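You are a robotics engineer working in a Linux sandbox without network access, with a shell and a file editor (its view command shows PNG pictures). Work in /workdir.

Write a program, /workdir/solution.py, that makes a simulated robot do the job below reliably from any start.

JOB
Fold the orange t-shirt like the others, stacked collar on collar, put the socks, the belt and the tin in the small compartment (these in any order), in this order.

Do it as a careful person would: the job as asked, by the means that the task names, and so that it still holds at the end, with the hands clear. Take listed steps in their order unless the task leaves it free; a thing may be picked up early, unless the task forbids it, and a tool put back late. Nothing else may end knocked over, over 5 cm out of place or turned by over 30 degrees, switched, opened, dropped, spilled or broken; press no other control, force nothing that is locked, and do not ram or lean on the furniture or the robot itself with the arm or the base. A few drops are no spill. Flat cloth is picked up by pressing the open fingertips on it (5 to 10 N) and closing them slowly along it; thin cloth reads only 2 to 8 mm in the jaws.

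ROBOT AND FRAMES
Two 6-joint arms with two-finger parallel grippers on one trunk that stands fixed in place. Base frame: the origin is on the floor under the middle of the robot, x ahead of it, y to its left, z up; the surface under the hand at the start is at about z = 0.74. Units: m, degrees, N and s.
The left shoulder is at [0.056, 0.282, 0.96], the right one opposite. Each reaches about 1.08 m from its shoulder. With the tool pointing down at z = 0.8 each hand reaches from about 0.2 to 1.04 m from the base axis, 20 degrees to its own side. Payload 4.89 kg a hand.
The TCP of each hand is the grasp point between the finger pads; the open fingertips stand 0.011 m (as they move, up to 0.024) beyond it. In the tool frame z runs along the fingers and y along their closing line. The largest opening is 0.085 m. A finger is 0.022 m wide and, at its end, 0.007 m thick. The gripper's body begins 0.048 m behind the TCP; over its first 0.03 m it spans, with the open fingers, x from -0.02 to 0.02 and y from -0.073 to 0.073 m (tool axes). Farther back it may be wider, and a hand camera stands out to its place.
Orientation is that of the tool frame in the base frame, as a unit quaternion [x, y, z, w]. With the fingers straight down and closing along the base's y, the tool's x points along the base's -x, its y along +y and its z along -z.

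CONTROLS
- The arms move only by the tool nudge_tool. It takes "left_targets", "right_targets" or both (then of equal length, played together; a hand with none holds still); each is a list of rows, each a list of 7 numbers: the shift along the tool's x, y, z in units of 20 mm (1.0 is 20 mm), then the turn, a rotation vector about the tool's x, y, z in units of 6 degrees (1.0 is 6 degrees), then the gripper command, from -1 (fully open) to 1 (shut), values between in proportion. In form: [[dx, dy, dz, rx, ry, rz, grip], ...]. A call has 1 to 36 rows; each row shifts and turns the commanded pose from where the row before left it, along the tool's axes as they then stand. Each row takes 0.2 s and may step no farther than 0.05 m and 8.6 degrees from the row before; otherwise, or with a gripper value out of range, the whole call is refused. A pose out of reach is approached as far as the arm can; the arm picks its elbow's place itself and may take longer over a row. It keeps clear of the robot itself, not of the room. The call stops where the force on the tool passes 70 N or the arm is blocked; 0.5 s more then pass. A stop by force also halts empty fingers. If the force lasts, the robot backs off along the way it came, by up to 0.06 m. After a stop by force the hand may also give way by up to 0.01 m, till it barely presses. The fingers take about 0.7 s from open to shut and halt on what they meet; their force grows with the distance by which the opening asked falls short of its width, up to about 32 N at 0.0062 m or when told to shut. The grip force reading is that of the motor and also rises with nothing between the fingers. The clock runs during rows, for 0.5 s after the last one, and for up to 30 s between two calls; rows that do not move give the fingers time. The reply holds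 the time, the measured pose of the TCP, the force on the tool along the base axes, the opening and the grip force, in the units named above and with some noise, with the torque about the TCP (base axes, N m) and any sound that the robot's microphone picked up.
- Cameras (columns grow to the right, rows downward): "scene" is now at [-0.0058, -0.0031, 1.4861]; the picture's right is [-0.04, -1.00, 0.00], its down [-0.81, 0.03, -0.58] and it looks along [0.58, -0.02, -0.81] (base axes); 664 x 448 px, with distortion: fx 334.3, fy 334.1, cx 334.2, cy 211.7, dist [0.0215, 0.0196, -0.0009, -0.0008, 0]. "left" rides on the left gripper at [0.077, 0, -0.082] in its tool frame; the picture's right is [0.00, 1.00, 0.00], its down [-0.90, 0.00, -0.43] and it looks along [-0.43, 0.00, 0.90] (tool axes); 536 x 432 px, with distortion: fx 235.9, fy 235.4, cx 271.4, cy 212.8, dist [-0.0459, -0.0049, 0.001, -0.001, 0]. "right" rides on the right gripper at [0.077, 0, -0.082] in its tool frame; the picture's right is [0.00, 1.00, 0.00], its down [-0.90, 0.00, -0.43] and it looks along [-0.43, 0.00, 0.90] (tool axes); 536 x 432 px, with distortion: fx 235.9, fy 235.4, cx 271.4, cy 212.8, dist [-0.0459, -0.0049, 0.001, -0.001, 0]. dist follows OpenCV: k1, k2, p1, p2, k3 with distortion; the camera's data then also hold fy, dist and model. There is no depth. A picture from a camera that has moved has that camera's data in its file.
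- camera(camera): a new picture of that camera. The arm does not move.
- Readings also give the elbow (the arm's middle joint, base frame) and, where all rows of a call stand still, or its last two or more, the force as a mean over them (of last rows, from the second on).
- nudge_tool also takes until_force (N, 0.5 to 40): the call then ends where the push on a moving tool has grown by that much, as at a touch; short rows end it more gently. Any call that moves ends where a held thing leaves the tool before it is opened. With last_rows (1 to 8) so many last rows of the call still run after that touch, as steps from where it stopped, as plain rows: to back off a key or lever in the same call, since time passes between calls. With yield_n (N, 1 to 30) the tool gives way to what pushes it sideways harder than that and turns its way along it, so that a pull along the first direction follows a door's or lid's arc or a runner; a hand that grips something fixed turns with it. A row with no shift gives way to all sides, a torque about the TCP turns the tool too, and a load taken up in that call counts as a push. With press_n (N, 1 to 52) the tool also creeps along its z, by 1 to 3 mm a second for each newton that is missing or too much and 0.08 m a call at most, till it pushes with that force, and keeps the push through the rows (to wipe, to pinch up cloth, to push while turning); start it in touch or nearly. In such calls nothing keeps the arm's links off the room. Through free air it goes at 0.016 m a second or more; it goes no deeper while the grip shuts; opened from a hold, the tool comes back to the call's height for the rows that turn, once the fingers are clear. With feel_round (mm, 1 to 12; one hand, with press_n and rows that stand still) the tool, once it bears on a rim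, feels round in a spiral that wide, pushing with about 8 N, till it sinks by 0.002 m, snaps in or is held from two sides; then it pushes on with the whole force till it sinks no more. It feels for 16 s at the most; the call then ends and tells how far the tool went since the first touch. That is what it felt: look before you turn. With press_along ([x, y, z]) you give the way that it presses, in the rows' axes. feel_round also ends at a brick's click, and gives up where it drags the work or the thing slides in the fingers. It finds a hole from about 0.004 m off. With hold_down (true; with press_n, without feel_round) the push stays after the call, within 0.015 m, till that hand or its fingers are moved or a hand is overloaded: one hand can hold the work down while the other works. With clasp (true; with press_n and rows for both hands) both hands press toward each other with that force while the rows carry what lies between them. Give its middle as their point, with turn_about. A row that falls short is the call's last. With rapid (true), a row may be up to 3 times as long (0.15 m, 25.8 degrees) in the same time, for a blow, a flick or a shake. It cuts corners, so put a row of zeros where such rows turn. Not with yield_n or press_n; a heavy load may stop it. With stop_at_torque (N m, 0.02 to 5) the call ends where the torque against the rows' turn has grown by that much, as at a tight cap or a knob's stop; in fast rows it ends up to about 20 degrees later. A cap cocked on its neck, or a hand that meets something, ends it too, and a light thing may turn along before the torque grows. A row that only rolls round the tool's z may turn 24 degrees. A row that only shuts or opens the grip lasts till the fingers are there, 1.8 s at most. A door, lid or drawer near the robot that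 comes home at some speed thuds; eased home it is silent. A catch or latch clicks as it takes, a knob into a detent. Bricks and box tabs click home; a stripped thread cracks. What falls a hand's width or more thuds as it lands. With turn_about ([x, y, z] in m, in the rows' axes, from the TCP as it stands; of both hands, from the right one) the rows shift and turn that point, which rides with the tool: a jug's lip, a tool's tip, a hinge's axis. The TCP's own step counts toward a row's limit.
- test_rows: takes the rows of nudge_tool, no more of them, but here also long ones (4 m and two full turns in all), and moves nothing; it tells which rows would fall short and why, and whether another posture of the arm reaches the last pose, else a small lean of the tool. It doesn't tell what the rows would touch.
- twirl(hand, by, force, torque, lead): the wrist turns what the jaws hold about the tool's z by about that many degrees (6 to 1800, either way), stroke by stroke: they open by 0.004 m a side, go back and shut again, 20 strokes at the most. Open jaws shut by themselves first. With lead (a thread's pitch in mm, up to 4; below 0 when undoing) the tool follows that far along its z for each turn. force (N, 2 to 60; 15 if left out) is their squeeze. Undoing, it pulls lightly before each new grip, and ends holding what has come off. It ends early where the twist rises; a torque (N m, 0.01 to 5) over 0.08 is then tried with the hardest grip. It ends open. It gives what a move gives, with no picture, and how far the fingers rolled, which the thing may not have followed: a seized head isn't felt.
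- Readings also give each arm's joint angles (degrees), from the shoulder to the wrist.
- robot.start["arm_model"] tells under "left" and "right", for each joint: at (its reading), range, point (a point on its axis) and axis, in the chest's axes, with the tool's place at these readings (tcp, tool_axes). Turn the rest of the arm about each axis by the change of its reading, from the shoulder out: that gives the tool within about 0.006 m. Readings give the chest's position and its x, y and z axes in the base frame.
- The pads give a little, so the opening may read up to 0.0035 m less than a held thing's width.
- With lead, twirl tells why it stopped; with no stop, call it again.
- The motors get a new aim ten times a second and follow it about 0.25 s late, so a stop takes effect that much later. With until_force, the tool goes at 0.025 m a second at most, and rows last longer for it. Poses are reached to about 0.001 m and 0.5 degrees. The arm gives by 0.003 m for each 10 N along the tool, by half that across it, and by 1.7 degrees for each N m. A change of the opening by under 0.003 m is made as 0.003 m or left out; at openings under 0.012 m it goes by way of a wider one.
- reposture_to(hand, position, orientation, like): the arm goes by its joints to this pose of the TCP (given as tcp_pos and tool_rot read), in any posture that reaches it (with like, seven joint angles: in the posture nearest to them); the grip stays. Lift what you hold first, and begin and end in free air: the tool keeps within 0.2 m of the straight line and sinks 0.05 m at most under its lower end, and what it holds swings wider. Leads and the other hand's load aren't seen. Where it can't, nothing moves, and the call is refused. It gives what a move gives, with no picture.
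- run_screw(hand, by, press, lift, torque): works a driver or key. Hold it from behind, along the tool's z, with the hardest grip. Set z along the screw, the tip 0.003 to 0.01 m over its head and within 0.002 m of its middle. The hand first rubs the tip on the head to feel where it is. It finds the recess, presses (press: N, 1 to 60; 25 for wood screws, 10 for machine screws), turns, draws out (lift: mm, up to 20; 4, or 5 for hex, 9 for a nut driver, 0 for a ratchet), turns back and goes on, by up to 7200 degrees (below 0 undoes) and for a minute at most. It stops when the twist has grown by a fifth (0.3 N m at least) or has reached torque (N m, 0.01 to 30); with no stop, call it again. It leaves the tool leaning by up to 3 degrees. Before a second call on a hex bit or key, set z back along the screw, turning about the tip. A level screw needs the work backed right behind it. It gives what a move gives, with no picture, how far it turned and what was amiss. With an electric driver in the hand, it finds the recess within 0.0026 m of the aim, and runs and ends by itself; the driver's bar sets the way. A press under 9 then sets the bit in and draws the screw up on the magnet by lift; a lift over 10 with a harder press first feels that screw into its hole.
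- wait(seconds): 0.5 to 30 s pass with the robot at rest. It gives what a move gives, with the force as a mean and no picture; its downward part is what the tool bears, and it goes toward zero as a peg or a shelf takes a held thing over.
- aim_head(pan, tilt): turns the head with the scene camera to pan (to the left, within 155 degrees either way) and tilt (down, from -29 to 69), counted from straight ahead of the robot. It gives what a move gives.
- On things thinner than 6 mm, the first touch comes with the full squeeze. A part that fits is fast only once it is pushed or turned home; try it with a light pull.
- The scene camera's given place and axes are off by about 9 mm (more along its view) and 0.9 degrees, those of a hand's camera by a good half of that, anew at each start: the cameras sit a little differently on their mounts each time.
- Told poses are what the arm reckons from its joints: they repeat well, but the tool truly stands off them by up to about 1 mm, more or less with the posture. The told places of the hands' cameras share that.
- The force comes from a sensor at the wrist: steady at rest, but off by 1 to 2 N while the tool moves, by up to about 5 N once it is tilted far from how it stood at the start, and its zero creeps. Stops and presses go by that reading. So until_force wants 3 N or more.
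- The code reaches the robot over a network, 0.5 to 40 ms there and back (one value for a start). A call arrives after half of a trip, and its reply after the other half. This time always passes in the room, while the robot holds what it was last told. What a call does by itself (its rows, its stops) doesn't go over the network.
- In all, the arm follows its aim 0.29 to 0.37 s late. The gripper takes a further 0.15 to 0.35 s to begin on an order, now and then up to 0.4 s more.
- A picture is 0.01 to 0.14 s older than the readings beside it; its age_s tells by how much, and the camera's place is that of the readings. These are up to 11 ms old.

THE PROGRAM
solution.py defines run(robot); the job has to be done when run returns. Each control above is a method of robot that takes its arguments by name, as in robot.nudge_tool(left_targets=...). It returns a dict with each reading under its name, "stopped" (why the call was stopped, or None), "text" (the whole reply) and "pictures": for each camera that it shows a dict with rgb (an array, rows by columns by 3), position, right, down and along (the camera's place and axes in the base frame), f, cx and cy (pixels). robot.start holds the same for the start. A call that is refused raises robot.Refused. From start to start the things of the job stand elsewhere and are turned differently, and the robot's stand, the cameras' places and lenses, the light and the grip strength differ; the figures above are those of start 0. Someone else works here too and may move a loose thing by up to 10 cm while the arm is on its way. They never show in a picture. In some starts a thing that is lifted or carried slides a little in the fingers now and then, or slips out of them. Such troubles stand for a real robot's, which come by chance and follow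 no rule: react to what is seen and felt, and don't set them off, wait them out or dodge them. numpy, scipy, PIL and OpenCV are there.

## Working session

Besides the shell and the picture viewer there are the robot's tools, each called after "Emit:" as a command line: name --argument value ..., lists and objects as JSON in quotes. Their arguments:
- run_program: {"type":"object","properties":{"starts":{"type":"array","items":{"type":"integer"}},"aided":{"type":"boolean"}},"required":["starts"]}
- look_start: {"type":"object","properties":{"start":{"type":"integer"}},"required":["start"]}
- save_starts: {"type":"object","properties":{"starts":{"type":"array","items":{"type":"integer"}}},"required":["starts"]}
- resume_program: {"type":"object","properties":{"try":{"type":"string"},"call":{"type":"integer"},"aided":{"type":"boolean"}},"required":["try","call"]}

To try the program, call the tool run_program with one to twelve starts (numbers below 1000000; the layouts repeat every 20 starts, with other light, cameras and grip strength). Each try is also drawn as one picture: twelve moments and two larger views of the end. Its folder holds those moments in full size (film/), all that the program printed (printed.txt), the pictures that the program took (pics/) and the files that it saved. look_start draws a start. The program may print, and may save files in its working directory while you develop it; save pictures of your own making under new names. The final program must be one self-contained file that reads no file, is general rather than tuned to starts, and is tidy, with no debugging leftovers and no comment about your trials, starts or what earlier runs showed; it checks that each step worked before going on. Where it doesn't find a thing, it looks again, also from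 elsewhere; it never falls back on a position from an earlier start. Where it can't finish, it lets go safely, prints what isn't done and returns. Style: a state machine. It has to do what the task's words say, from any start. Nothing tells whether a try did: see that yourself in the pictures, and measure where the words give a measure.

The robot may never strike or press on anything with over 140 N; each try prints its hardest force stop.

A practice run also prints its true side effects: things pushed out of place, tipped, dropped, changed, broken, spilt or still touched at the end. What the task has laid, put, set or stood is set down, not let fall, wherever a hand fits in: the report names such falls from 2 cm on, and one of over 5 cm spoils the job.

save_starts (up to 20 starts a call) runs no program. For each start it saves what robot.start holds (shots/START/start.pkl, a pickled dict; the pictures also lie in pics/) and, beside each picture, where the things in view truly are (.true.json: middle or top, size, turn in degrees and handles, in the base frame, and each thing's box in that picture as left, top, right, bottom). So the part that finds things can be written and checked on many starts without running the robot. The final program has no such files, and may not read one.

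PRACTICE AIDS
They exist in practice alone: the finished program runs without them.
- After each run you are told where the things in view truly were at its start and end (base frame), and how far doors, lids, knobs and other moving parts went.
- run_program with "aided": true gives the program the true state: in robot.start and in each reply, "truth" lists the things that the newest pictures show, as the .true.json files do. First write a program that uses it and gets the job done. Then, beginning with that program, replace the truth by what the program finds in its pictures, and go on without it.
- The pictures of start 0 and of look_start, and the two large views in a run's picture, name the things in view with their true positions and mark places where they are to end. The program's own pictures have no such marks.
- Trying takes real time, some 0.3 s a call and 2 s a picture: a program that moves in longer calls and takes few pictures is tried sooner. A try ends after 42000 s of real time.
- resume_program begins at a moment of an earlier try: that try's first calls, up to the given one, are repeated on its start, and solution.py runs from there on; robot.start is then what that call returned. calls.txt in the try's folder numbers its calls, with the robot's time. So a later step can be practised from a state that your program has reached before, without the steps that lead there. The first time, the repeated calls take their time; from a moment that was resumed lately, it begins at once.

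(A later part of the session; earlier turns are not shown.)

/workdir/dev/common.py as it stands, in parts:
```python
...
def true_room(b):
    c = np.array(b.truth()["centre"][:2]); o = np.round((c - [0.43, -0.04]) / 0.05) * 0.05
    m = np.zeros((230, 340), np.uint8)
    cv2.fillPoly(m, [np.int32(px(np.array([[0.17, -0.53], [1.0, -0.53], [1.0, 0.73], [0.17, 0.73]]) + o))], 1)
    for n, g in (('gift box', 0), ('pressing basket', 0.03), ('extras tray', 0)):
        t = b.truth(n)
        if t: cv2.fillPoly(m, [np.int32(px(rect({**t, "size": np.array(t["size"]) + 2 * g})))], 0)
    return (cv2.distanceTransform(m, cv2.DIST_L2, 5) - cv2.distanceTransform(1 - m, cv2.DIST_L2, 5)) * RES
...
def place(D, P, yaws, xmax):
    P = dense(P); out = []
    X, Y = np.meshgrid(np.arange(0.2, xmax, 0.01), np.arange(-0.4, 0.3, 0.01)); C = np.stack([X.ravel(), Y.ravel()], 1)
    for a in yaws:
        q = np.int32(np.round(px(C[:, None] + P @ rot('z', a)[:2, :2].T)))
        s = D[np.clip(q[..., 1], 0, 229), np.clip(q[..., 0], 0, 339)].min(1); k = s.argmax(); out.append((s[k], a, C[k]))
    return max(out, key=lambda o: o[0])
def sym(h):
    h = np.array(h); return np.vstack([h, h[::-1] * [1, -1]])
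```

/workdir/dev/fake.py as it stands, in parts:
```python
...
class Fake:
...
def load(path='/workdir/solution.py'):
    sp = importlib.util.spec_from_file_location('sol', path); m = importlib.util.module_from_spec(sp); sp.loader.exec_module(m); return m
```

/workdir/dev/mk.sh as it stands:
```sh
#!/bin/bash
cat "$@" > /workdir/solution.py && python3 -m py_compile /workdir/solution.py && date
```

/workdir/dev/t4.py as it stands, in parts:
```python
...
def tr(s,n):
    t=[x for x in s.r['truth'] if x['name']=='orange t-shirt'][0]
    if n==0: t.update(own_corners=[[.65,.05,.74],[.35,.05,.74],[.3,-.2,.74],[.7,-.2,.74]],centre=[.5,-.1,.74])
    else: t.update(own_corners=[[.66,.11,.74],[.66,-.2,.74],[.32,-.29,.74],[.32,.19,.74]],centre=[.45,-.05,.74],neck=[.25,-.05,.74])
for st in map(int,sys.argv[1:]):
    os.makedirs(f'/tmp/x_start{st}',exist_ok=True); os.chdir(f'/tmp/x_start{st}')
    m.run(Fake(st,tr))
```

View /tmp/a.png

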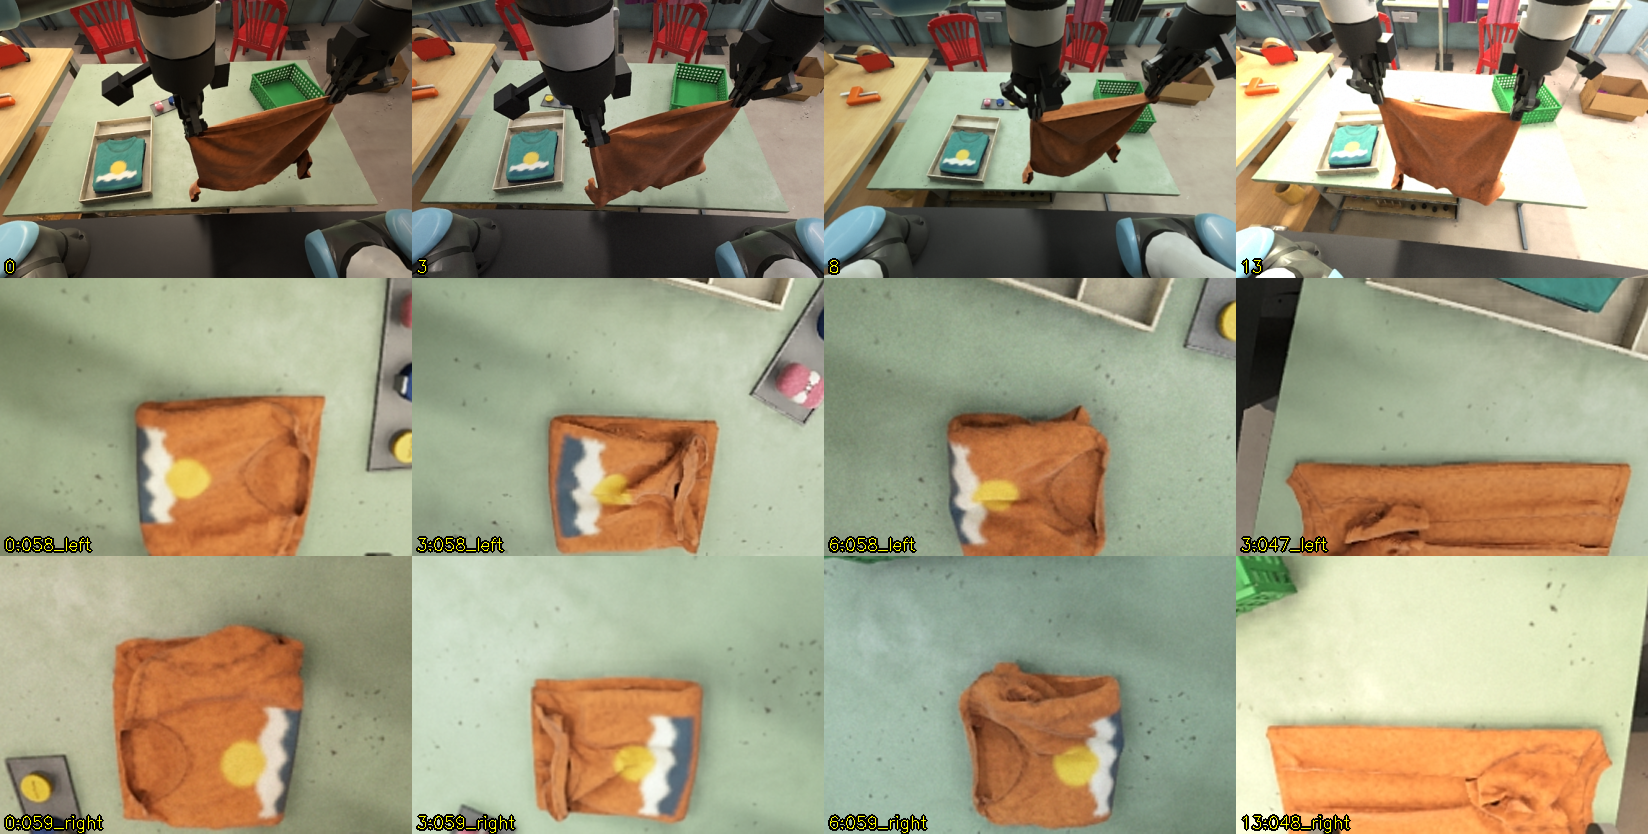

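```bash
cd /workdir/dev
cat > arm.py <<'EOF'
import time

import cv2
import numpy as np
from scipy.spatial.transform import Rotation

HANDS = ("left", "right")
SIDE = {"left": 1.0, "right": -1.0}
UP = np.array([0.0, 0.0, 1.0])
TIP = 0.0235            # fingertips beyond the TCP, nearly shut
FULL = 0.085            # largest opening


# ---------------------------------------------------------------- geometry

def unit(deg):
    return np.array([np.cos(np.radians(deg)), np.sin(np.radians(deg))])


def heading(v):
    return float(np.degrees(np.arctan2(v[1], v[0])))


def nearest(angle, to, period=360.0):
    return (angle - to + period / 2) % period - period / 2 + to


def turned(deg):
    """Columns: the heading and its left normal."""
    return np.array([unit(deg), unit(deg + 90)]).T


def norm(v):
    return np.linalg.norm(v, axis=-1)


def pose(xy, z, yaw, lean=(0.0, 0.0), gap=0.0):
    """A hand's pose: fingertip place, yaw, lean (degrees, the way the fingers point), opening.

    At yaw 0 the jaws close along y and the camera is on the robot's side."""
    return np.array([xy[0], xy[1], z, yaw, lean[0], lean[1], gap], float)


def frames(poses):
    """TCP places and tool axes of an array of poses."""
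    q = np.atleast_2d(poses)
    lean = Rotation.from_rotvec(np.c_[q[:, 5], -q[:, 4], np.zeros(len(q))], degrees=True)
    axes = (lean * Rotation.from_rotvec(q[:, 3:4] * UP, degrees=True)).as_matrix() * [-1.0, 1.0, -1.0]
    return q[:, :3] - TIP * axes[:, :, 2], axes


class Arm:
    """Closed-form model of one arm, elbow up."""
    UPPER, FORE, OFFSET, WRIST, TOOL = 0.425, 0.392, 0.134, 0.1, 0.242

    def __init__(self, hand):
        self.side = SIDE[hand]
        self.base = np.array([0.06, 0.42 * self.side, 0.96])

    def chain(self, poses):
        tcp, axes = frames(poses)
        centre = tcp - self.TOOL * axes[:, :, 2]
        out = centre - self.base
        radius = np.maximum(norm(out[:, :2]), self.OFFSET + 1e-3)
        bearing = np.arctan2(out[:, 1], out[:, 0]) + self.side * np.arcsin(self.OFFSET / radius)
        ahead = np.c_[np.cos(bearing), np.sin(bearing), np.zeros(len(tcp))]
        across = np.cross(UP, ahead)
        link = np.cross(axes[:, :, 2], across)
        link /= np.maximum(norm(link), 1e-6)[:, None]
        wrist = centre - self.WRIST * link
        far, high = ((wrist - self.base) * ahead).sum(1), wrist[:, 2] - self.base[2]
        span = np.hypot(far, high)
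        bend = np.arccos(np.clip((span ** 2 + self.UPPER ** 2 - self.FORE ** 2) / (2 * span * self.UPPER), -1, 1))
        rise = np.arctan2(high, far) + bend
        elbow = self.base + self.UPPER * (np.cos(rise)[:, None] * ahead + np.sin(rise)[:, None] * UP)
        return dict(tcp=tcp, axes=axes, centre=centre, wrist=wrist, elbow=elbow, span=span, far=far,
                    inward=-self.side * across, bearing=np.degrees(bearing))

    def slack(self, poses):
        """How far (m) each pose lies inside the arm's reach, folded or stretched."""
        c = self.chain(poses)
        roll = np.abs(np.atleast_2d(poses)[:, 3] - c["bearing"])
        return np.minimum.reduce([0.805 - c["span"], c["span"] - 0.175, c["far"] - 0.03, (168 - roll) / 300])

    def balls(self, poses):
        """Spheres that cover the arm and the hand: centres (poses, spheres, 3) and radii."""
        c = self.chain(poses)
        outer = c["wrist"] - 0.127 * c["inward"]
        upper = 0.138 * c["inward"]
        links = [(self.base + upper, c["elbow"] + upper, 0.06, 6), (c["elbow"], outer, 0.05, 8),
                 (outer, c["wrist"] + 0.02 * c["inward"], 0.052, 3), (c["wrist"], c["centre"], 0.05, 3)]
        points = [a + (b - a) * t for a, b, _, n in links for t in np.linspace(0, 1, n)]
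        radii = [r for _, _, r, n in links for _ in range(n)]
        wide = 0.03 + 0.22 * np.atleast_2d(poses)[:, 6]
        for x, y, z, r in ((0, 0, -0.26, 0.048), (0, 0, -0.2, 0.045), (0, 0, -0.15, 0.043), (0, 0, -0.1, 0.042),
                           (0, 1, -0.06, 0.028), (0, -1, -0.06, 0.028), (0, 0.6, 0, 0.016), (0, -0.6, 0, 0.016),
                           (0.085, 0, -0.092, 0.028), (-0.043, 0, -0.12, 0.022)):
            ax = c["axes"]
            points.append(c["tcp"] + x * ax[:, :, 0] + (y * wide)[:, None] * ax[:, :, 1] + z * ax[:, :, 2])
            radii.append(r)
        return np.stack(points, 1), np.array(radii)

    def unwound(self, q):
        """The same pose with its yaw inside the wrist's range."""
        q = np.array(q, float)
        q[3] = nearest(q[3], self.chain(q)["bearing"][0])
        return q

    def leaning(self, q, axis=None, want=0.008):
        """The pose, leant as little as brings it within reach (only along axis, if given)."""
        if self.slack(q)[0] >= want:
            return q
        ways = [axis, -axis] if axis is not None else [unit(a) for a in range(0, 360, 15)]
        tries = np.array([q + pose((0, 0), 0, 0, w * a) for a in range(3, 58, 3) for w in ways])
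        tries = tries[norm(tries[:, 4:6]) <= 62]
        slack = self.slack(tries)
        return tries[np.argmax(slack >= want) if slack.max() >= want else np.argmax(slack)]


ARMS = {hand: Arm(hand) for hand in HANDS}


def clearance(left, right):
    """Gap (m) between the two arms for each pair of poses."""
    (a, ra), (b, rb) = ARMS["left"].balls(left), ARMS["right"].balls(right)
    return (norm(a[:, :, None] - b[:, None]) - ra[:, None] - rb).min((1, 2))


def stepped(ways, step=0.045, turn=7.5):
    """Cuts waypoint lists (one for each hand, starting at its pose) into rows of equal count."""
    ways = {h: np.array(w, float) for h, w in ways.items()}
    rows = {h: [] for h in ways}
    for k in range(1, len(next(iter(ways.values())))):
        count = 1
        for w in ways.values():
            d = w[k] - w[k - 1]
            spin = np.hypot(d[3], norm(d[4:6])) + 0.3 * min(abs(d[3]), norm(d[4:6]))
            count = max(count, int(np.ceil(norm(d[:3]) / step - 1e-6)), int(np.ceil(spin / turn - 1e-6)))
        for h, w in ways.items():
            rows[h] += list(np.linspace(w[k - 1], w[k], count + 1)[1:])
    return {h: np.array(r) for h, r in rows.items()}


def margin(rows):
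    """Least room (m) to the limits of reach and between the arms, over rows for both hands."""
    return min(min(ARMS[h].slack(rows[h]).min() for h in HANDS) + 0.01, clearance(rows["left"], rows["right"]).min())

EOF
cat > bot2.py <<'EOF'

TABLE = 0.74
LOG = open("log.txt", "a")
def say(*a):
    print(*a, file=LOG, flush=True)

class Bot:
    def __init__(s, robot):
        s.robot = robot; s.r = robot.start; s.n = 0; s.t0 = time.time()
        s.gap = {h: 0.0 if s.width(h) < 0.015 else s.width(h) for h in HANDS}
    def width(s, h): return s.r[h + "_grip_width"]
    def force(s, h): return np.array(s.r[h + "_wrist_force"], float)
    def frame(s, h): return np.array(s.r[h + "_tcp_pos"], float), Rotation.from_quat(s.r[h + "_tool_rot"]).as_matrix()
    def at(s, h):
        tcp, axes = s.frame(h); z = axes[:, 2]
        lean = z[:2] / max(norm(z[:2]), 1e-9) * np.degrees(np.arccos(np.clip(-z[2], -1, 1)))
        upright = Rotation.from_rotvec([-lean[1], lean[0], 0], degrees=True).apply(-axes[:, 0])
        tip = tcp + TIP * z
        return ARMS[h].unwound(pose(tip, tip[2], heading(upright), lean, s.gap[h]))
    def log(s, tag):
        say(f"[{s.n:3d} t={s.r['time_s']:.1f} real={time.time()-s.t0:.0f}] {tag} stop={s.r.get('stopped')}", *[f"| {h[0]} {np.round(s.at(h)[:3],3)} {np.round(s.at(h)[3:6])} F{np.round(s.force(h),1)} w={s.width(h)*1000:.1f}" for h in HANDS])
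    def call(s, name, **kw):
        r = getattr(s.robot, name)(**kw); s.n += 1
        if "left_tcp_pos" in r: s.r = r
        return r
    def shot(s, *cams):
        for c in cams: s.call("camera", camera=c)
    def play(s, rows, tag="", **kw):
        n = len(next(iter(rows.values())))
        full = {h: rows[h] if h in rows else np.repeat([s.at(h)], n, 0) for h in HANDS}
        m = f"slack {min(ARMS[h].slack(full[h]).min() for h in rows):.3f} clear {clearance(full['left'], full['right']).min():.3f}"
        for i in range(0, n, 36):
            args = {}
            for h, q in rows.items():
                q = np.array(q[i:i + 36]); p, R = frames(q); p0, R0 = s.frame(h)
                p0 = p0 - R0[:, 2] * 0.0003 * max(0.0, -s.force(h) @ R0[:, 2] - 2) * -1
                P = np.vstack([p0, p]); Q = np.concatenate([[R0], R])
                shift = np.einsum("nij,ni->nj", Q[:-1], np.diff(P, axis=0)) / 0.02
                turn = Rotation.from_matrix(Q[:-1].transpose(0, 2, 1) @ Q[1:]).as_rotvec(degrees=True) / 6
                args[h + "_targets"] = np.c_[shift, turn, np.clip(1 - 2 * q[:, 6] / FULL, -1, 1)].tolist()
                s.gap[h] = q[-1, 6]
            s.call("nudge_tool", **args, **kw)
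            off = max(norm(s.at(h)[:3] - rows[h][i:i + 36][-1][:3]) for h in rows)
            s.log(f"{tag} n={n} {m} off={off:.3f}")
            if s.r.get("stopped") or off > 0.02: raise RuntimeError(f"{tag}: {s.r.get('stopped')} off {off:.3f}")
    def go(s, ways, tag="go", step=0.045, turn=7.5, **kw):
        s.play(stepped({h: [s.at(h)] + list(w) for h, w in ways.items()}, step, turn), tag, **kw)
    def fast(s, ways, tag="fast"):
        s.go(ways, tag, 0.07, 16, rapid=True)
    def truth(s, name="orange t-shirt"):
        t = [x for x in s.r.get("truth") or [] if x["name"] == name]
        return max(t, key=lambda x: x.get("centre", [0, 0, 0])[2]) if t else None

def rot(axis, deg):
    return Rotation.from_rotvec(UP * deg, degrees=True).as_matrix()
EOF
sed -n '/^RES = /,$p' common.py > room.py
cat > e5.py <<'EOF'

def tell(b, tag):
    t = b.truth()
    say("TRUTH", tag, t and {k: t[k] for k in t if k != "name"})
    return t

def dz(q, h, xy=(0, 0), gap=None):
    q = q + pose(xy, h, 0)
    if gap is not None: q[6] = gap
    return q

def spot(h, xy, yaw, gap, z=TABLE):
    return ARMS[h].leaning(ARMS[h].unwound(pose(xy, z, yaw, gap=gap)), unit(yaw))

def ok(h, q): return ARMS[h].leaning(q)

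def pinch(b, spots, quick, thick=0.002, via=None):
    b.fast({h: ([via[h]] if via else []) + [dz(q, 0.09)] for h, q in spots.items()}, "over")
    b.go({h: [dz(q, thick + 0.02), dz(q, thick + 0.004)] for h, q in spots.items()}, "near")
    rows = {}
    for h, q in spots.items():
        side = unit(q[3]) * 0.001
        r = [dz(q, thick + 0.001), dz(q, thick - 0.001), dz(q, thick - 0.001)]
        if quick: r += [dz(q, thick - 0.001, gap=0.0)]
        else: r += [dz(q, thick - 0.001, side * (i % 2), q[6] * (1 - i / 4)) for i in range(1, 5)] + [dz(q, thick - 0.001, gap=0.0)]
        rows[h] = np.array(r)
    b.play(rows, "pinch", press_n=6)

def release(b, away, w=0.03):
    rows = {}
    for h, d in away.items():
        q = b.at(h); d = np.array(d)
        rows[h] = np.array([dz(q, 0, gap=w)] + [ok(h, dz(q, a, d * c, w)) for a, c in ((0.004, 0.004), (0.015, 0.015), (0.045, 0.03), (0.085, 0.03))])
    b.go({h: list(r) for h, r in rows.items()}, "release")

def look(b, c, tag, yaw=0, gap=0.13, z=1.04):
    c = np.array([min(max(c[0] - 0.06, 0.33), 0.55), c[1]])
    b.fast({h: [ok(h, pose(c + [0, SIDE[h] * gap], z, yaw * -SIDE[h], gap=FULL))] for h in HANDS}, "view")
    b.shot("left", "right", "scene")
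    return tell(b, tag)

def own(t): return np.array(t["own_corners"])[:, :2]

def run(robot):
    import os
    st = int(os.getcwd().split("start")[-1])
    #        quick, side pinch, end tilt, height, drag, half, half pinch
    V = {8: (0, "along", 0, 0.15, 0.01, "H1", "edge"), 28: (1, "along", 35, 0.15, 0.01, "H2", "edge"), 48: (1, "edge", 0, 0.15, 0.01, "H1", "along"),
         5: (0, "edge", 35, 0.15, 0.01, "H2", "edge"), 25: (1, "along", 35, 0.17, 0.025, "H1", "along"), 11: (0, "along", 50, 0.14, 0.0, "H1", "edge"),
         0: (0, "along", 35, 0.15, 0.01, "H2", "side"), 3: (1, "edge", 20, 0.17, 0.025, "H2", "edge"),
         14: (0, "along", 35, 0.15, 0.01, "H1", "along"), 34: (1, "along", 20, 0.15, 0.0, "H2", "edge"), 17: (1, "edge", 35, 0.14, 0.01, "H1", "edge"), 19: (0, "along", 20, 0.16, 0.02, "H2", "side")}
    quick, style, tilt, H, drag, half, hstyle = V[st]
    say("variant", V[st])
    b = Bot(robot)
    D = true_room(b); pile = b.truth("folded t-shirt")
    t = tell(b, "start"); c = np.array(t["centre"])[:2]
    S = own(t)[2:]; good = S[1][1] > S[0][1]
    S = sorted(S, key=lambda p: -p[1])
    # ---- first hang
    spots = {}
    for h, p in zip(HANDS, S):
        u = (p - c) / norm(p - c)
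        spots[h] = spot(h, p - u * 0.008, nearest(heading(u) - 90, 0, 180), 0.036)
    pinch(b, spots, quick, 0.004)
    s, a, c1 = place(D, sym([[-0.18, 0.18], [0.08, 0.17], [0.10, 0.21], [0.14, 0.21]]), range(-20, 31, 10) if good else (85, 90, 95), c[0] + 0.08)
    say("lay1", s, a, c1)
    d = unit(a); e = unit(a + 90)
    at = lambda h, u, z, w=0.185: ok(h, pose(c1 + d * u + SIDE[h] * e * w, TABLE + z, a))
    b.go({h: [dz(b.at(h), 0.05), at(h, -0.16, 0.33), at(h, -0.16, 0.33)] for h in HANDS}, "lift1")
    b.shot("scene"); tell(b, "hang1")
    b.go({h: [at(h, -0.15, 0.29, 0.19), at(h, 0.13, 0.015, 0.19)] for h in HANDS}, "lay1")
    release(b, {h: SIDE[h] * e for h in HANDS}, 0.04)
    t = look(b, c1, "laid1", gap=0.15)
    # ---- second hang, by the hem
    P = own(t); phi = nearest(heading(P[0] - P[1]), 90); e = unit(phi); mid = (P[0] + P[1]) / 2; n = unit(phi - 90)
    say("phi2", phi, "hem", norm(P[0] - P[1]))
    if not -25 < phi < 205 or norm(P[0] - P[1]) < 0.24: return
    spots = {h: spot(h, p + n * 0.010 - SIDE[h] * e * 0.014, phi - 90 - SIDE[h] * 90, 0.036) for h, p in zip(HANDS, P)}
    gap = norm(spots["left"][:2] - spots["right"][:2]) / 2
    pinch(b, spots, quick)
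    s, a, c2 = place(D, sym([[0.22, 0.06], [0.19, 0.155], [0.15, 0.19], [0.05, 0.19], [0.04, 0.16], [-0.24, 0.165]]), range(-15, 31, 5), c[0] + 0.06)
    say("lay2", s, a, c2)
    d = unit(a); e2 = unit(a + 90); hem = c2 - d * 0.19; g2 = 0.14
    def at(h, m, ph, z, g=g2, lean=0): return ok(h, pose(m + SIDE[h] * unit(ph) * g, TABLE + z, ph - 90 - SIDE[h] * 90, d * lean))
    top = hem + d * 0.43
    b.go({h: [dz(b.at(h), 0.04)] + [at(h, mid + (top - mid) * k, phi + (a + 90 - phi) * k, 0.04 + 0.41 * k ** 0.6, gap + (g2 - gap) * k, 25 * k) for k in (0.33, 0.67, 1, 1, 1)] for h in HANDS}, "lift2")
    b.shot("scene"); tell(b, "hang2")
    b.go({h: [at(h, hem + d * 0.41, a + 90, 0.39, lean=25), at(h, hem + d * 0.05, a + 90, 0.04, lean=15), at(h, hem, a + 90, 0.01, lean=10)] for h in HANDS}, "lay2")
    release(b, {h: -d * 0.5 for h in HANDS})
    t = look(b, c2, "laid2")
    # ---- side folds
    HALF = 0.088
    P = own(t); neck = np.array(t["neck"][:2]); mid = (P[0] + P[1]) / 2
    a = heading(neck - mid); d = unit(a); e = unit(a + 90)
    say("shape", np.round((P - neck) @ turned(a), 3).tolist())
    if norm(neck - mid) < 0.38 or norm(P[0] - P[1]) < 0.29: return
    for side in (1, -1):
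        o = e * side; neck = np.array(t["neck"][:2]); P = own(t)
        hem = P[0 if side > 0 else 1] - o * (0.159 - HALF)
        a = heading(neck + o * HALF - hem); d = unit(a); o = unit(a + 90) * side
        if style == "along": pts = (neck + o * HALF - d * 0.024, hem + d * 0.014); yaws = (a, a)
        else: pts = (neck + o * HALF - d * 0.018, hem + d * 0.012); yaws = None
        far, nearh = ("left", "right") if a > -5 else ("right", "left")
        spots = {h: spot(h, p, a if yaws else a - SIDE[h] * 90, 0.036) for h, p in zip((far, nearh), pts)}
        pinch(b, spots, quick)
        ways = {}
        for h, q in spots.items():
            q = dz(q, 0, gap=0.0); pull = d * (0.002 if h == far else -0.002); g = 0.016 if style == "along" else 0.0
            dr = drag if side > 0 else drag * 0.3
            w = [dz(q, 0.03, -o * (g + 0.012) + pull), dz(q, H * 0.6, -o * (g + H * 0.42) + pull), dz(q, H, -o * (g + H * 0.8) + pull), dz(q, H, -o * (g + H * 0.8) + pull), dz(q, H, -o * (g + H * 0.8) + pull),
                 dz(q, H * 0.5, -o * (g + H * 0.35) + pull), dz(q, 0.03, -o * (g + 0.012 - dr) + pull), dz(q, 0.012, -o * (g - dr) + pull)]
            for i, k in ((5, 0.4), (6, 0.8), (7, 1.0)): w[i][4:6] -= o * tilt * k
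            ways[h] = [ok(h, x) for x in w]
        b.go({h: w[:5] for h, w in ways.items()}, "ridge", step=0.035)
        b.shot("scene", "left", "right"); tell(b, "ridge")
        b.go({h: w[5:] for h, w in ways.items()}, "under", step=0.035)
        release(b, {h: o for h in HANDS}, 0.028)
        t = look(b, neck - d * 0.2, f"side{side}")
    # ---- half fold into the box
    neck = np.array(t["neck"][:2]); pc = np.array(pile["centre"][:2]); pa = nearest(pile["yaw"] + 90, 0, 180); pd = unit(pa); pe = unit(pa + 90); top = 0.786 - TABLE
    C = np.array(t["corners"])[:, :2]; v = (C - neck) @ e
    say("strip", np.round((C - neck) @ turned(a), 3).tolist())
    if half == "H1":
        if hstyle == "edge": g, yaw = HALF - 0.008, lambda h: 0
        else: g, yaw = HALF - 0.014, lambda h: -SIDE[h] * 90
        spots = {h: spot(h, neck - d * 0.212 + SIDE[h] * e * g, a + yaw(h), 0.04) for h in HANDS}
        pinch(b, spots, quick, 0.005)
        g = HALF - 0.012 if hstyle == "edge" else g
        at = lambda h, u, z, lean=0: ok(h, pose(pc + pd * u + SIDE[h] * pe * g, TABLE + top + z, pa + yaw(h), pd * lean))
        b.go({h: [dz(spots[h], 0.25, gap=0.0), at(h, 0.13, 0.24), at(h, 0.13, 0.24), at(h, 0.13, 0.24)] for h in HANDS}, "carry", step=0.04)
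        b.shot("scene", "left", "right"); tell(b, "carry")
        u = -0.112 + (0.018 if hstyle == "along" else 0.005)
        b.go({h: [at(h, 0.115, 0.2), at(h, u + 0.02, 0.04, 20), at(h, u, 0.016, 30)] for h in HANDS}, "put", step=0.03)
        b.shot("scene"); tell(b, "put")
        release(b, {h: -pd * 0.5 for h in HANDS}, 0.03)
    else:
        if hstyle == "edge": g, yaw, u0 = 0.07, lambda h: -SIDE[h] * 90, 0.018
        else: g, yaw, u0 = HALF - 0.01, lambda h: 0, 0.03
        spots = {h: spot(h, neck - d * u0 + SIDE[h] * e * g, a + yaw(h), 0.044 if hstyle == "edge" else 0.036) for h in HANDS}
        pinch(b, spots, quick, 0.005)
        g = g if hstyle == "edge" else g - 0.003
        at = lambda h, u, z, lean=0: ok(h, pose(pc + pd * u + SIDE[h] * pe * g, TABLE + top + z, pa + yaw(h), pd * lean))
        b.go({h: [ok(h, dz(spots[h], 0.25, -d * 0.15, 0.0)), ok(h, dz(spots[h], 0.46, -d * 0.25, 0.0)), at(h, 0.095, 0.42), at(h, 0.095, 0.42), at(h, 0.095, 0.42)] for h in HANDS}, "carry", step=0.04)
        b.shot("scene", "left", "right"); tell(b, "carry")
        b.go({h: [at(h, 0.085, 0.375), at(h, -0.09, 0.19)] for h in HANDS}, "z1", step=0.03)
        b.shot("scene"); tell(b, "z1")
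        b.go({h: [at(h, -0.05, 0.16), at(h, 0.03, 0.10, -10), at(h, 0.07, 0.04, -20), at(h, 0.082, 0.022, -25)] for h in HANDS}, "z2", step=0.03)
        release(b, {h: pd * 0.5 for h in HANDS}, 0.03)
    look(b, pc - [0, 0.05], "end", gap=0.11)
EOF
cat > t5.py <<'EOF'
from fake import *
def tr(s,n):
    t=[x for x in s.r['truth'] if x['name']=='orange t-shirt'][0]
    txt=open('log.txt').read().split('variant')[-1]
    import re
    key='lay1 ' if n==0 else 'lay2 '
    l=[x for x in txt.splitlines() if x.startswith(key)][-1]; v=[float(x) for x in re.findall(r'-?\d+\.?\d*(?:e-?\d+)?',l[5:])]
    a=np.radians(v[1]); d=np.array([np.cos(a),np.sin(a)]); e=np.array([-d[1],d[0]]); c=np.array(v[2:4])
    f=lambda u,w: [*(c+d*u+e*w),.742]
    if n==0:
        k=1 if abs(v[1])<45 else -1
        t.update(own_corners=[f(-.16,.15*k),f(-.16,-.15*k),f(.13,-.2*k),f(.13,.2*k)],centre=f(0,0))
    else: t.update(own_corners=[f(-.21,.159),f(-.21,-.159),f(.1,-.2),f(.1,.2)],centre=f(0,0),neck=f(.21,0))
for st in map(int,sys.argv[1:]):
    os.makedirs(f'/tmp/x_start{st}',exist_ok=True); os.chdir(f'/tmp/x_start{st}'); open('log.txt','w')
    m=load()
    try: m.run(Fake(st%20,tr))
    except Exception as e: print('ERR',st,repr(e)[:200])
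    L=open('log.txt').read().splitlines()
    import re
    bad=[re.sub(r' off.*','',x.split('] ')[1]) for x in L if 'slack' in x and (float(x.split('slack ')[1].split()[0])<0 or float(x.split('clear ')[1].split()[0])<0.02)]
    print(st,[x for x in L if x.startswith('lay')],[x for x in L if 'slack' in x][-1][:14],bad)
EOF
./mk.sh arm.py bot2.py room.py e5.py; python3 t5.py 8 28 48 5 25 11 0 3 14 34 17 19
python3 - <<'EOF'
from arm import *
print('seen stuck low:',ARMS['right'].chain(pose((0.26,-0.27),0.822-.0235,0))['span'],ARMS['left'].chain(pose((0.25,0.11),0.811-.0235,0))['span'])
print('stuck far:',ARMS['right'].chain(pose((0.586,0.236),1.086-.0235,0))['span'])
print('hit',clearance(pose((0.585,-0.094),0.89,0,gap=.036),pose((0.448,-0.123),0.885,0,gap=.036)),'ok',clearance(pose((0.5,0.07),0.74,-90,gap=.036),pose((0.5,-0.07),0.74,90,gap=.036)))
c=ARMS['left'].chain(pose((0.5646,0.2725),1.1084-.0235,0)); print(c['elbow']+c['inward']*.007,c['bearing'])
EOF
```

```text
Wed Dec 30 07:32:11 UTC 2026
8 ['lay1 0.035 10 [ 0.46 -0.07]', 'lay2 0.031969 20 [ 0.53 -0.09]'] [ 59 t=68.9 re ['put n=13 slack 0.011 clear -0.025', 'release n=5 slack 0.011 clear -0.026', 'view n=3 slack 0.110 clear -0.004']
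28 ['lay1 0.035 10 [ 0.46 -0.07]', 'lay2 0.031969 20 [ 0.53 -0.09]'] [ 60 t=70.0 re ['over n=7 slack 0.152 clear 0.010', 'near n=3 slack 0.158 clear 0.010', 'pinch n=4 slack 0.164 clear 0.010', 'carry n=27 slack 0.011 clear 0.010', 'z1 n=11 slack 0.013 clear 0.006', 'z2 n=10 slack 0.043 clear 0.010', 'release n=5 slack 0.016 clear 0.010']
48 ['lay1 0.035 10 [ 0.46 -0.07]', 'lay2 0.031969 20 [ 0.53 -0.09]'] [ 59 t=67.1 re ['over n=7 slack 0.240 clear 0.018', 'near n=3 slack 0.240 clear 0.018', 'pinch n=4 slack 0.240 clear 0.018', 'carry n=20 slack 0.023 clear 0.015', 'put n=13 slack 0.009 clear -0.045', 'release n=5 slack 0.009 clear -0.014', 'view n=7 slack 0.079 clear -0.014']
5 ['lay1 0.03 0 [ 0.53 -0.09]', 'lay2 0.0159845 30 [ 0.63 -0.12]'] [ 60 t=76.2 re ['over n=8 slack 0.062 clear 0.010', 'near n=3 slack 0.067 clear 0.010', 'pinch n=8 slack 0.073 clear 0.008', 'carry n=28 slack 0.011 clear 0.009', 'z1 n=11 slack 0.013 clear 0.010', 'z2 n=10 slack 0.008 clear 0.010', 'release n=5 slack 0.008 clear 0.015']
25 ['lay1 0.03 0 [ 0.53 -0.09]', 'lay2 0.0159845 30 [ 0.63 -0.12]'] [ 59 t=67.5 re ['over n=8 slack 0.185 clear 0.018', 'near n=3 slack 0.191 clear 0.018', 'pinch n=4 slack 0.191 clear 0.018', 'carry n=20 slack 0.009 clear 0.015', 'put n=13 slack 0.013 clear -0.003', 'release n=5 slack 0.012 clear -0.003', 'view n=7 slack 0.074 clear 0.012']
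11 ['lay1 0.005 -20 [ 0.56 -0.06]', 'lay2 -0.01 -5 [ 0.61 -0.02]'] [ 59 t=68.5 re ['release n=5 slack 0.062 clear -0.003', 'release n=5 slack 0.084 clear -0.005', 'put n=13 slack 0.011 clear -0.013', 'release n=5 slack 0.009 clear -0.015']
0 ['lay1 0.043937996 0 [ 0.39 -0.02]', 'lay2 0.035 0 [ 0.44 -0.02]'] [ 60 t=71.8 re ['release n=5 slack 0.196 clear 0.001', 'z1 n=11 slack 0.010 clear 0.016']
3 ['lay1 0.043937996 0 [ 0.39 -0.01]', 'lay2 0.020984499 30 [ 0.48 -0.01]'] [ 60 t=72.2 re ['over n=8 slack 0.138 clear 0.010', 'near n=3 slack 0.144 clear 0.010', 'pinch n=4 slack 0.150 clear 0.010', 'carry n=27 slack 0.017 clear 0.010', 'z1 n=11 slack 0.011 clear 0.010', 'z2 n=10 slack 0.008 clear 0.010', 'release n=5 slack 0.008 clear 0.016']
14 ['lay1 0.035984498 85 [0.46 0.03]', 'lay2 0.0179845 30 [ 0.53 -0.05]'] [ 59 t=72.3 re ['over n=8 slack 0.220 clear 0.018', 'near n=3 slack 0.220 clear 0.018', 'pinch n=8 slack 0.220 clear 0.016', 'carry n=19 slack 0.016 clear 0.011', 'put n=13 slack 0.008 clear -0.035', 'release n=5 slack 0.013 clear -0.018', 'view n=7 slack 0.081 clear -0.017']
34 ['lay1 0.035984498 85 [0.46 0.03]', 'lay2 0.0179845 30 [ 0.53 -0.05]'] [ 60 t=71.8 re ['over n=8 slack 0.119 clear 0.010', 'near n=3 slack 0.125 clear 0.010', 'pinch n=4 slack 0.130 clear 0.010', 'carry n=27 slack 0.010 clear 0.008', 'z1 n=11 slack 0.011 clear 0.001', 'z2 n=10 slack 0.026 clear 0.005', 'release n=5 slack 0.008 clear 0.010']
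17 ['lay1 0.035 95 [ 0.52 -0.01]', 'lay2 0.0069999998 -5 [ 0.53 -0.01]'] [ 59 t=65.9 re ['lift1 n=13 slack 0.067 clear 0.019', 'lay1 n=10 slack 0.067 clear 0.014', 'release n=5 slack 0.120 clear -0.012', 'release n=5 slack 0.160 clear 0.001', 'put n=13 slack 0.009 clear -0.037', 'release n=5 slack 0.009 clear -0.038', 'view n=3 slack 0.112 clear 0.003']
19 ['lay1 0.03 85 [ 0.45 -0.01]', 'lay2 0.015 0 [ 0.47 -0.03]'] [ 60 t=74.6 re ['z1 n=11 slack 0.012 clear 0.014', 'z2 n=10 slack 0.039 clear 0.018']
seen stuck low: [0.15214829] [0.25552495]
stuck far: [0.81759477]
hit [-0.02135217] ok [0.01]
[[0.0776557  0.41252682 1.38462504]] [-1.52711578]
```

```bash
cd /workdir; ls; ls dev runs | head -120
```

```text
__pycache__
dev
pics
runs
shots
solution.py
start0
dev:
arm.py
base.py
bot2.py
common.py
e1.py
e2.py
e3.py
e4.py
e5.py
fake.py
lay.py
mk.sh
room.py
t4.py
t5.py
util.py
v1.py
v2.py

runs:
002_start0
003_start0
003_start14
003_start3
003_start9
004_start0
005_start0
006_start0
006_start11
006_start13
006_start14
006_start15
006_start19
006_start3
006_start4
006_start5
006_start6
006_start7
006_start8
```

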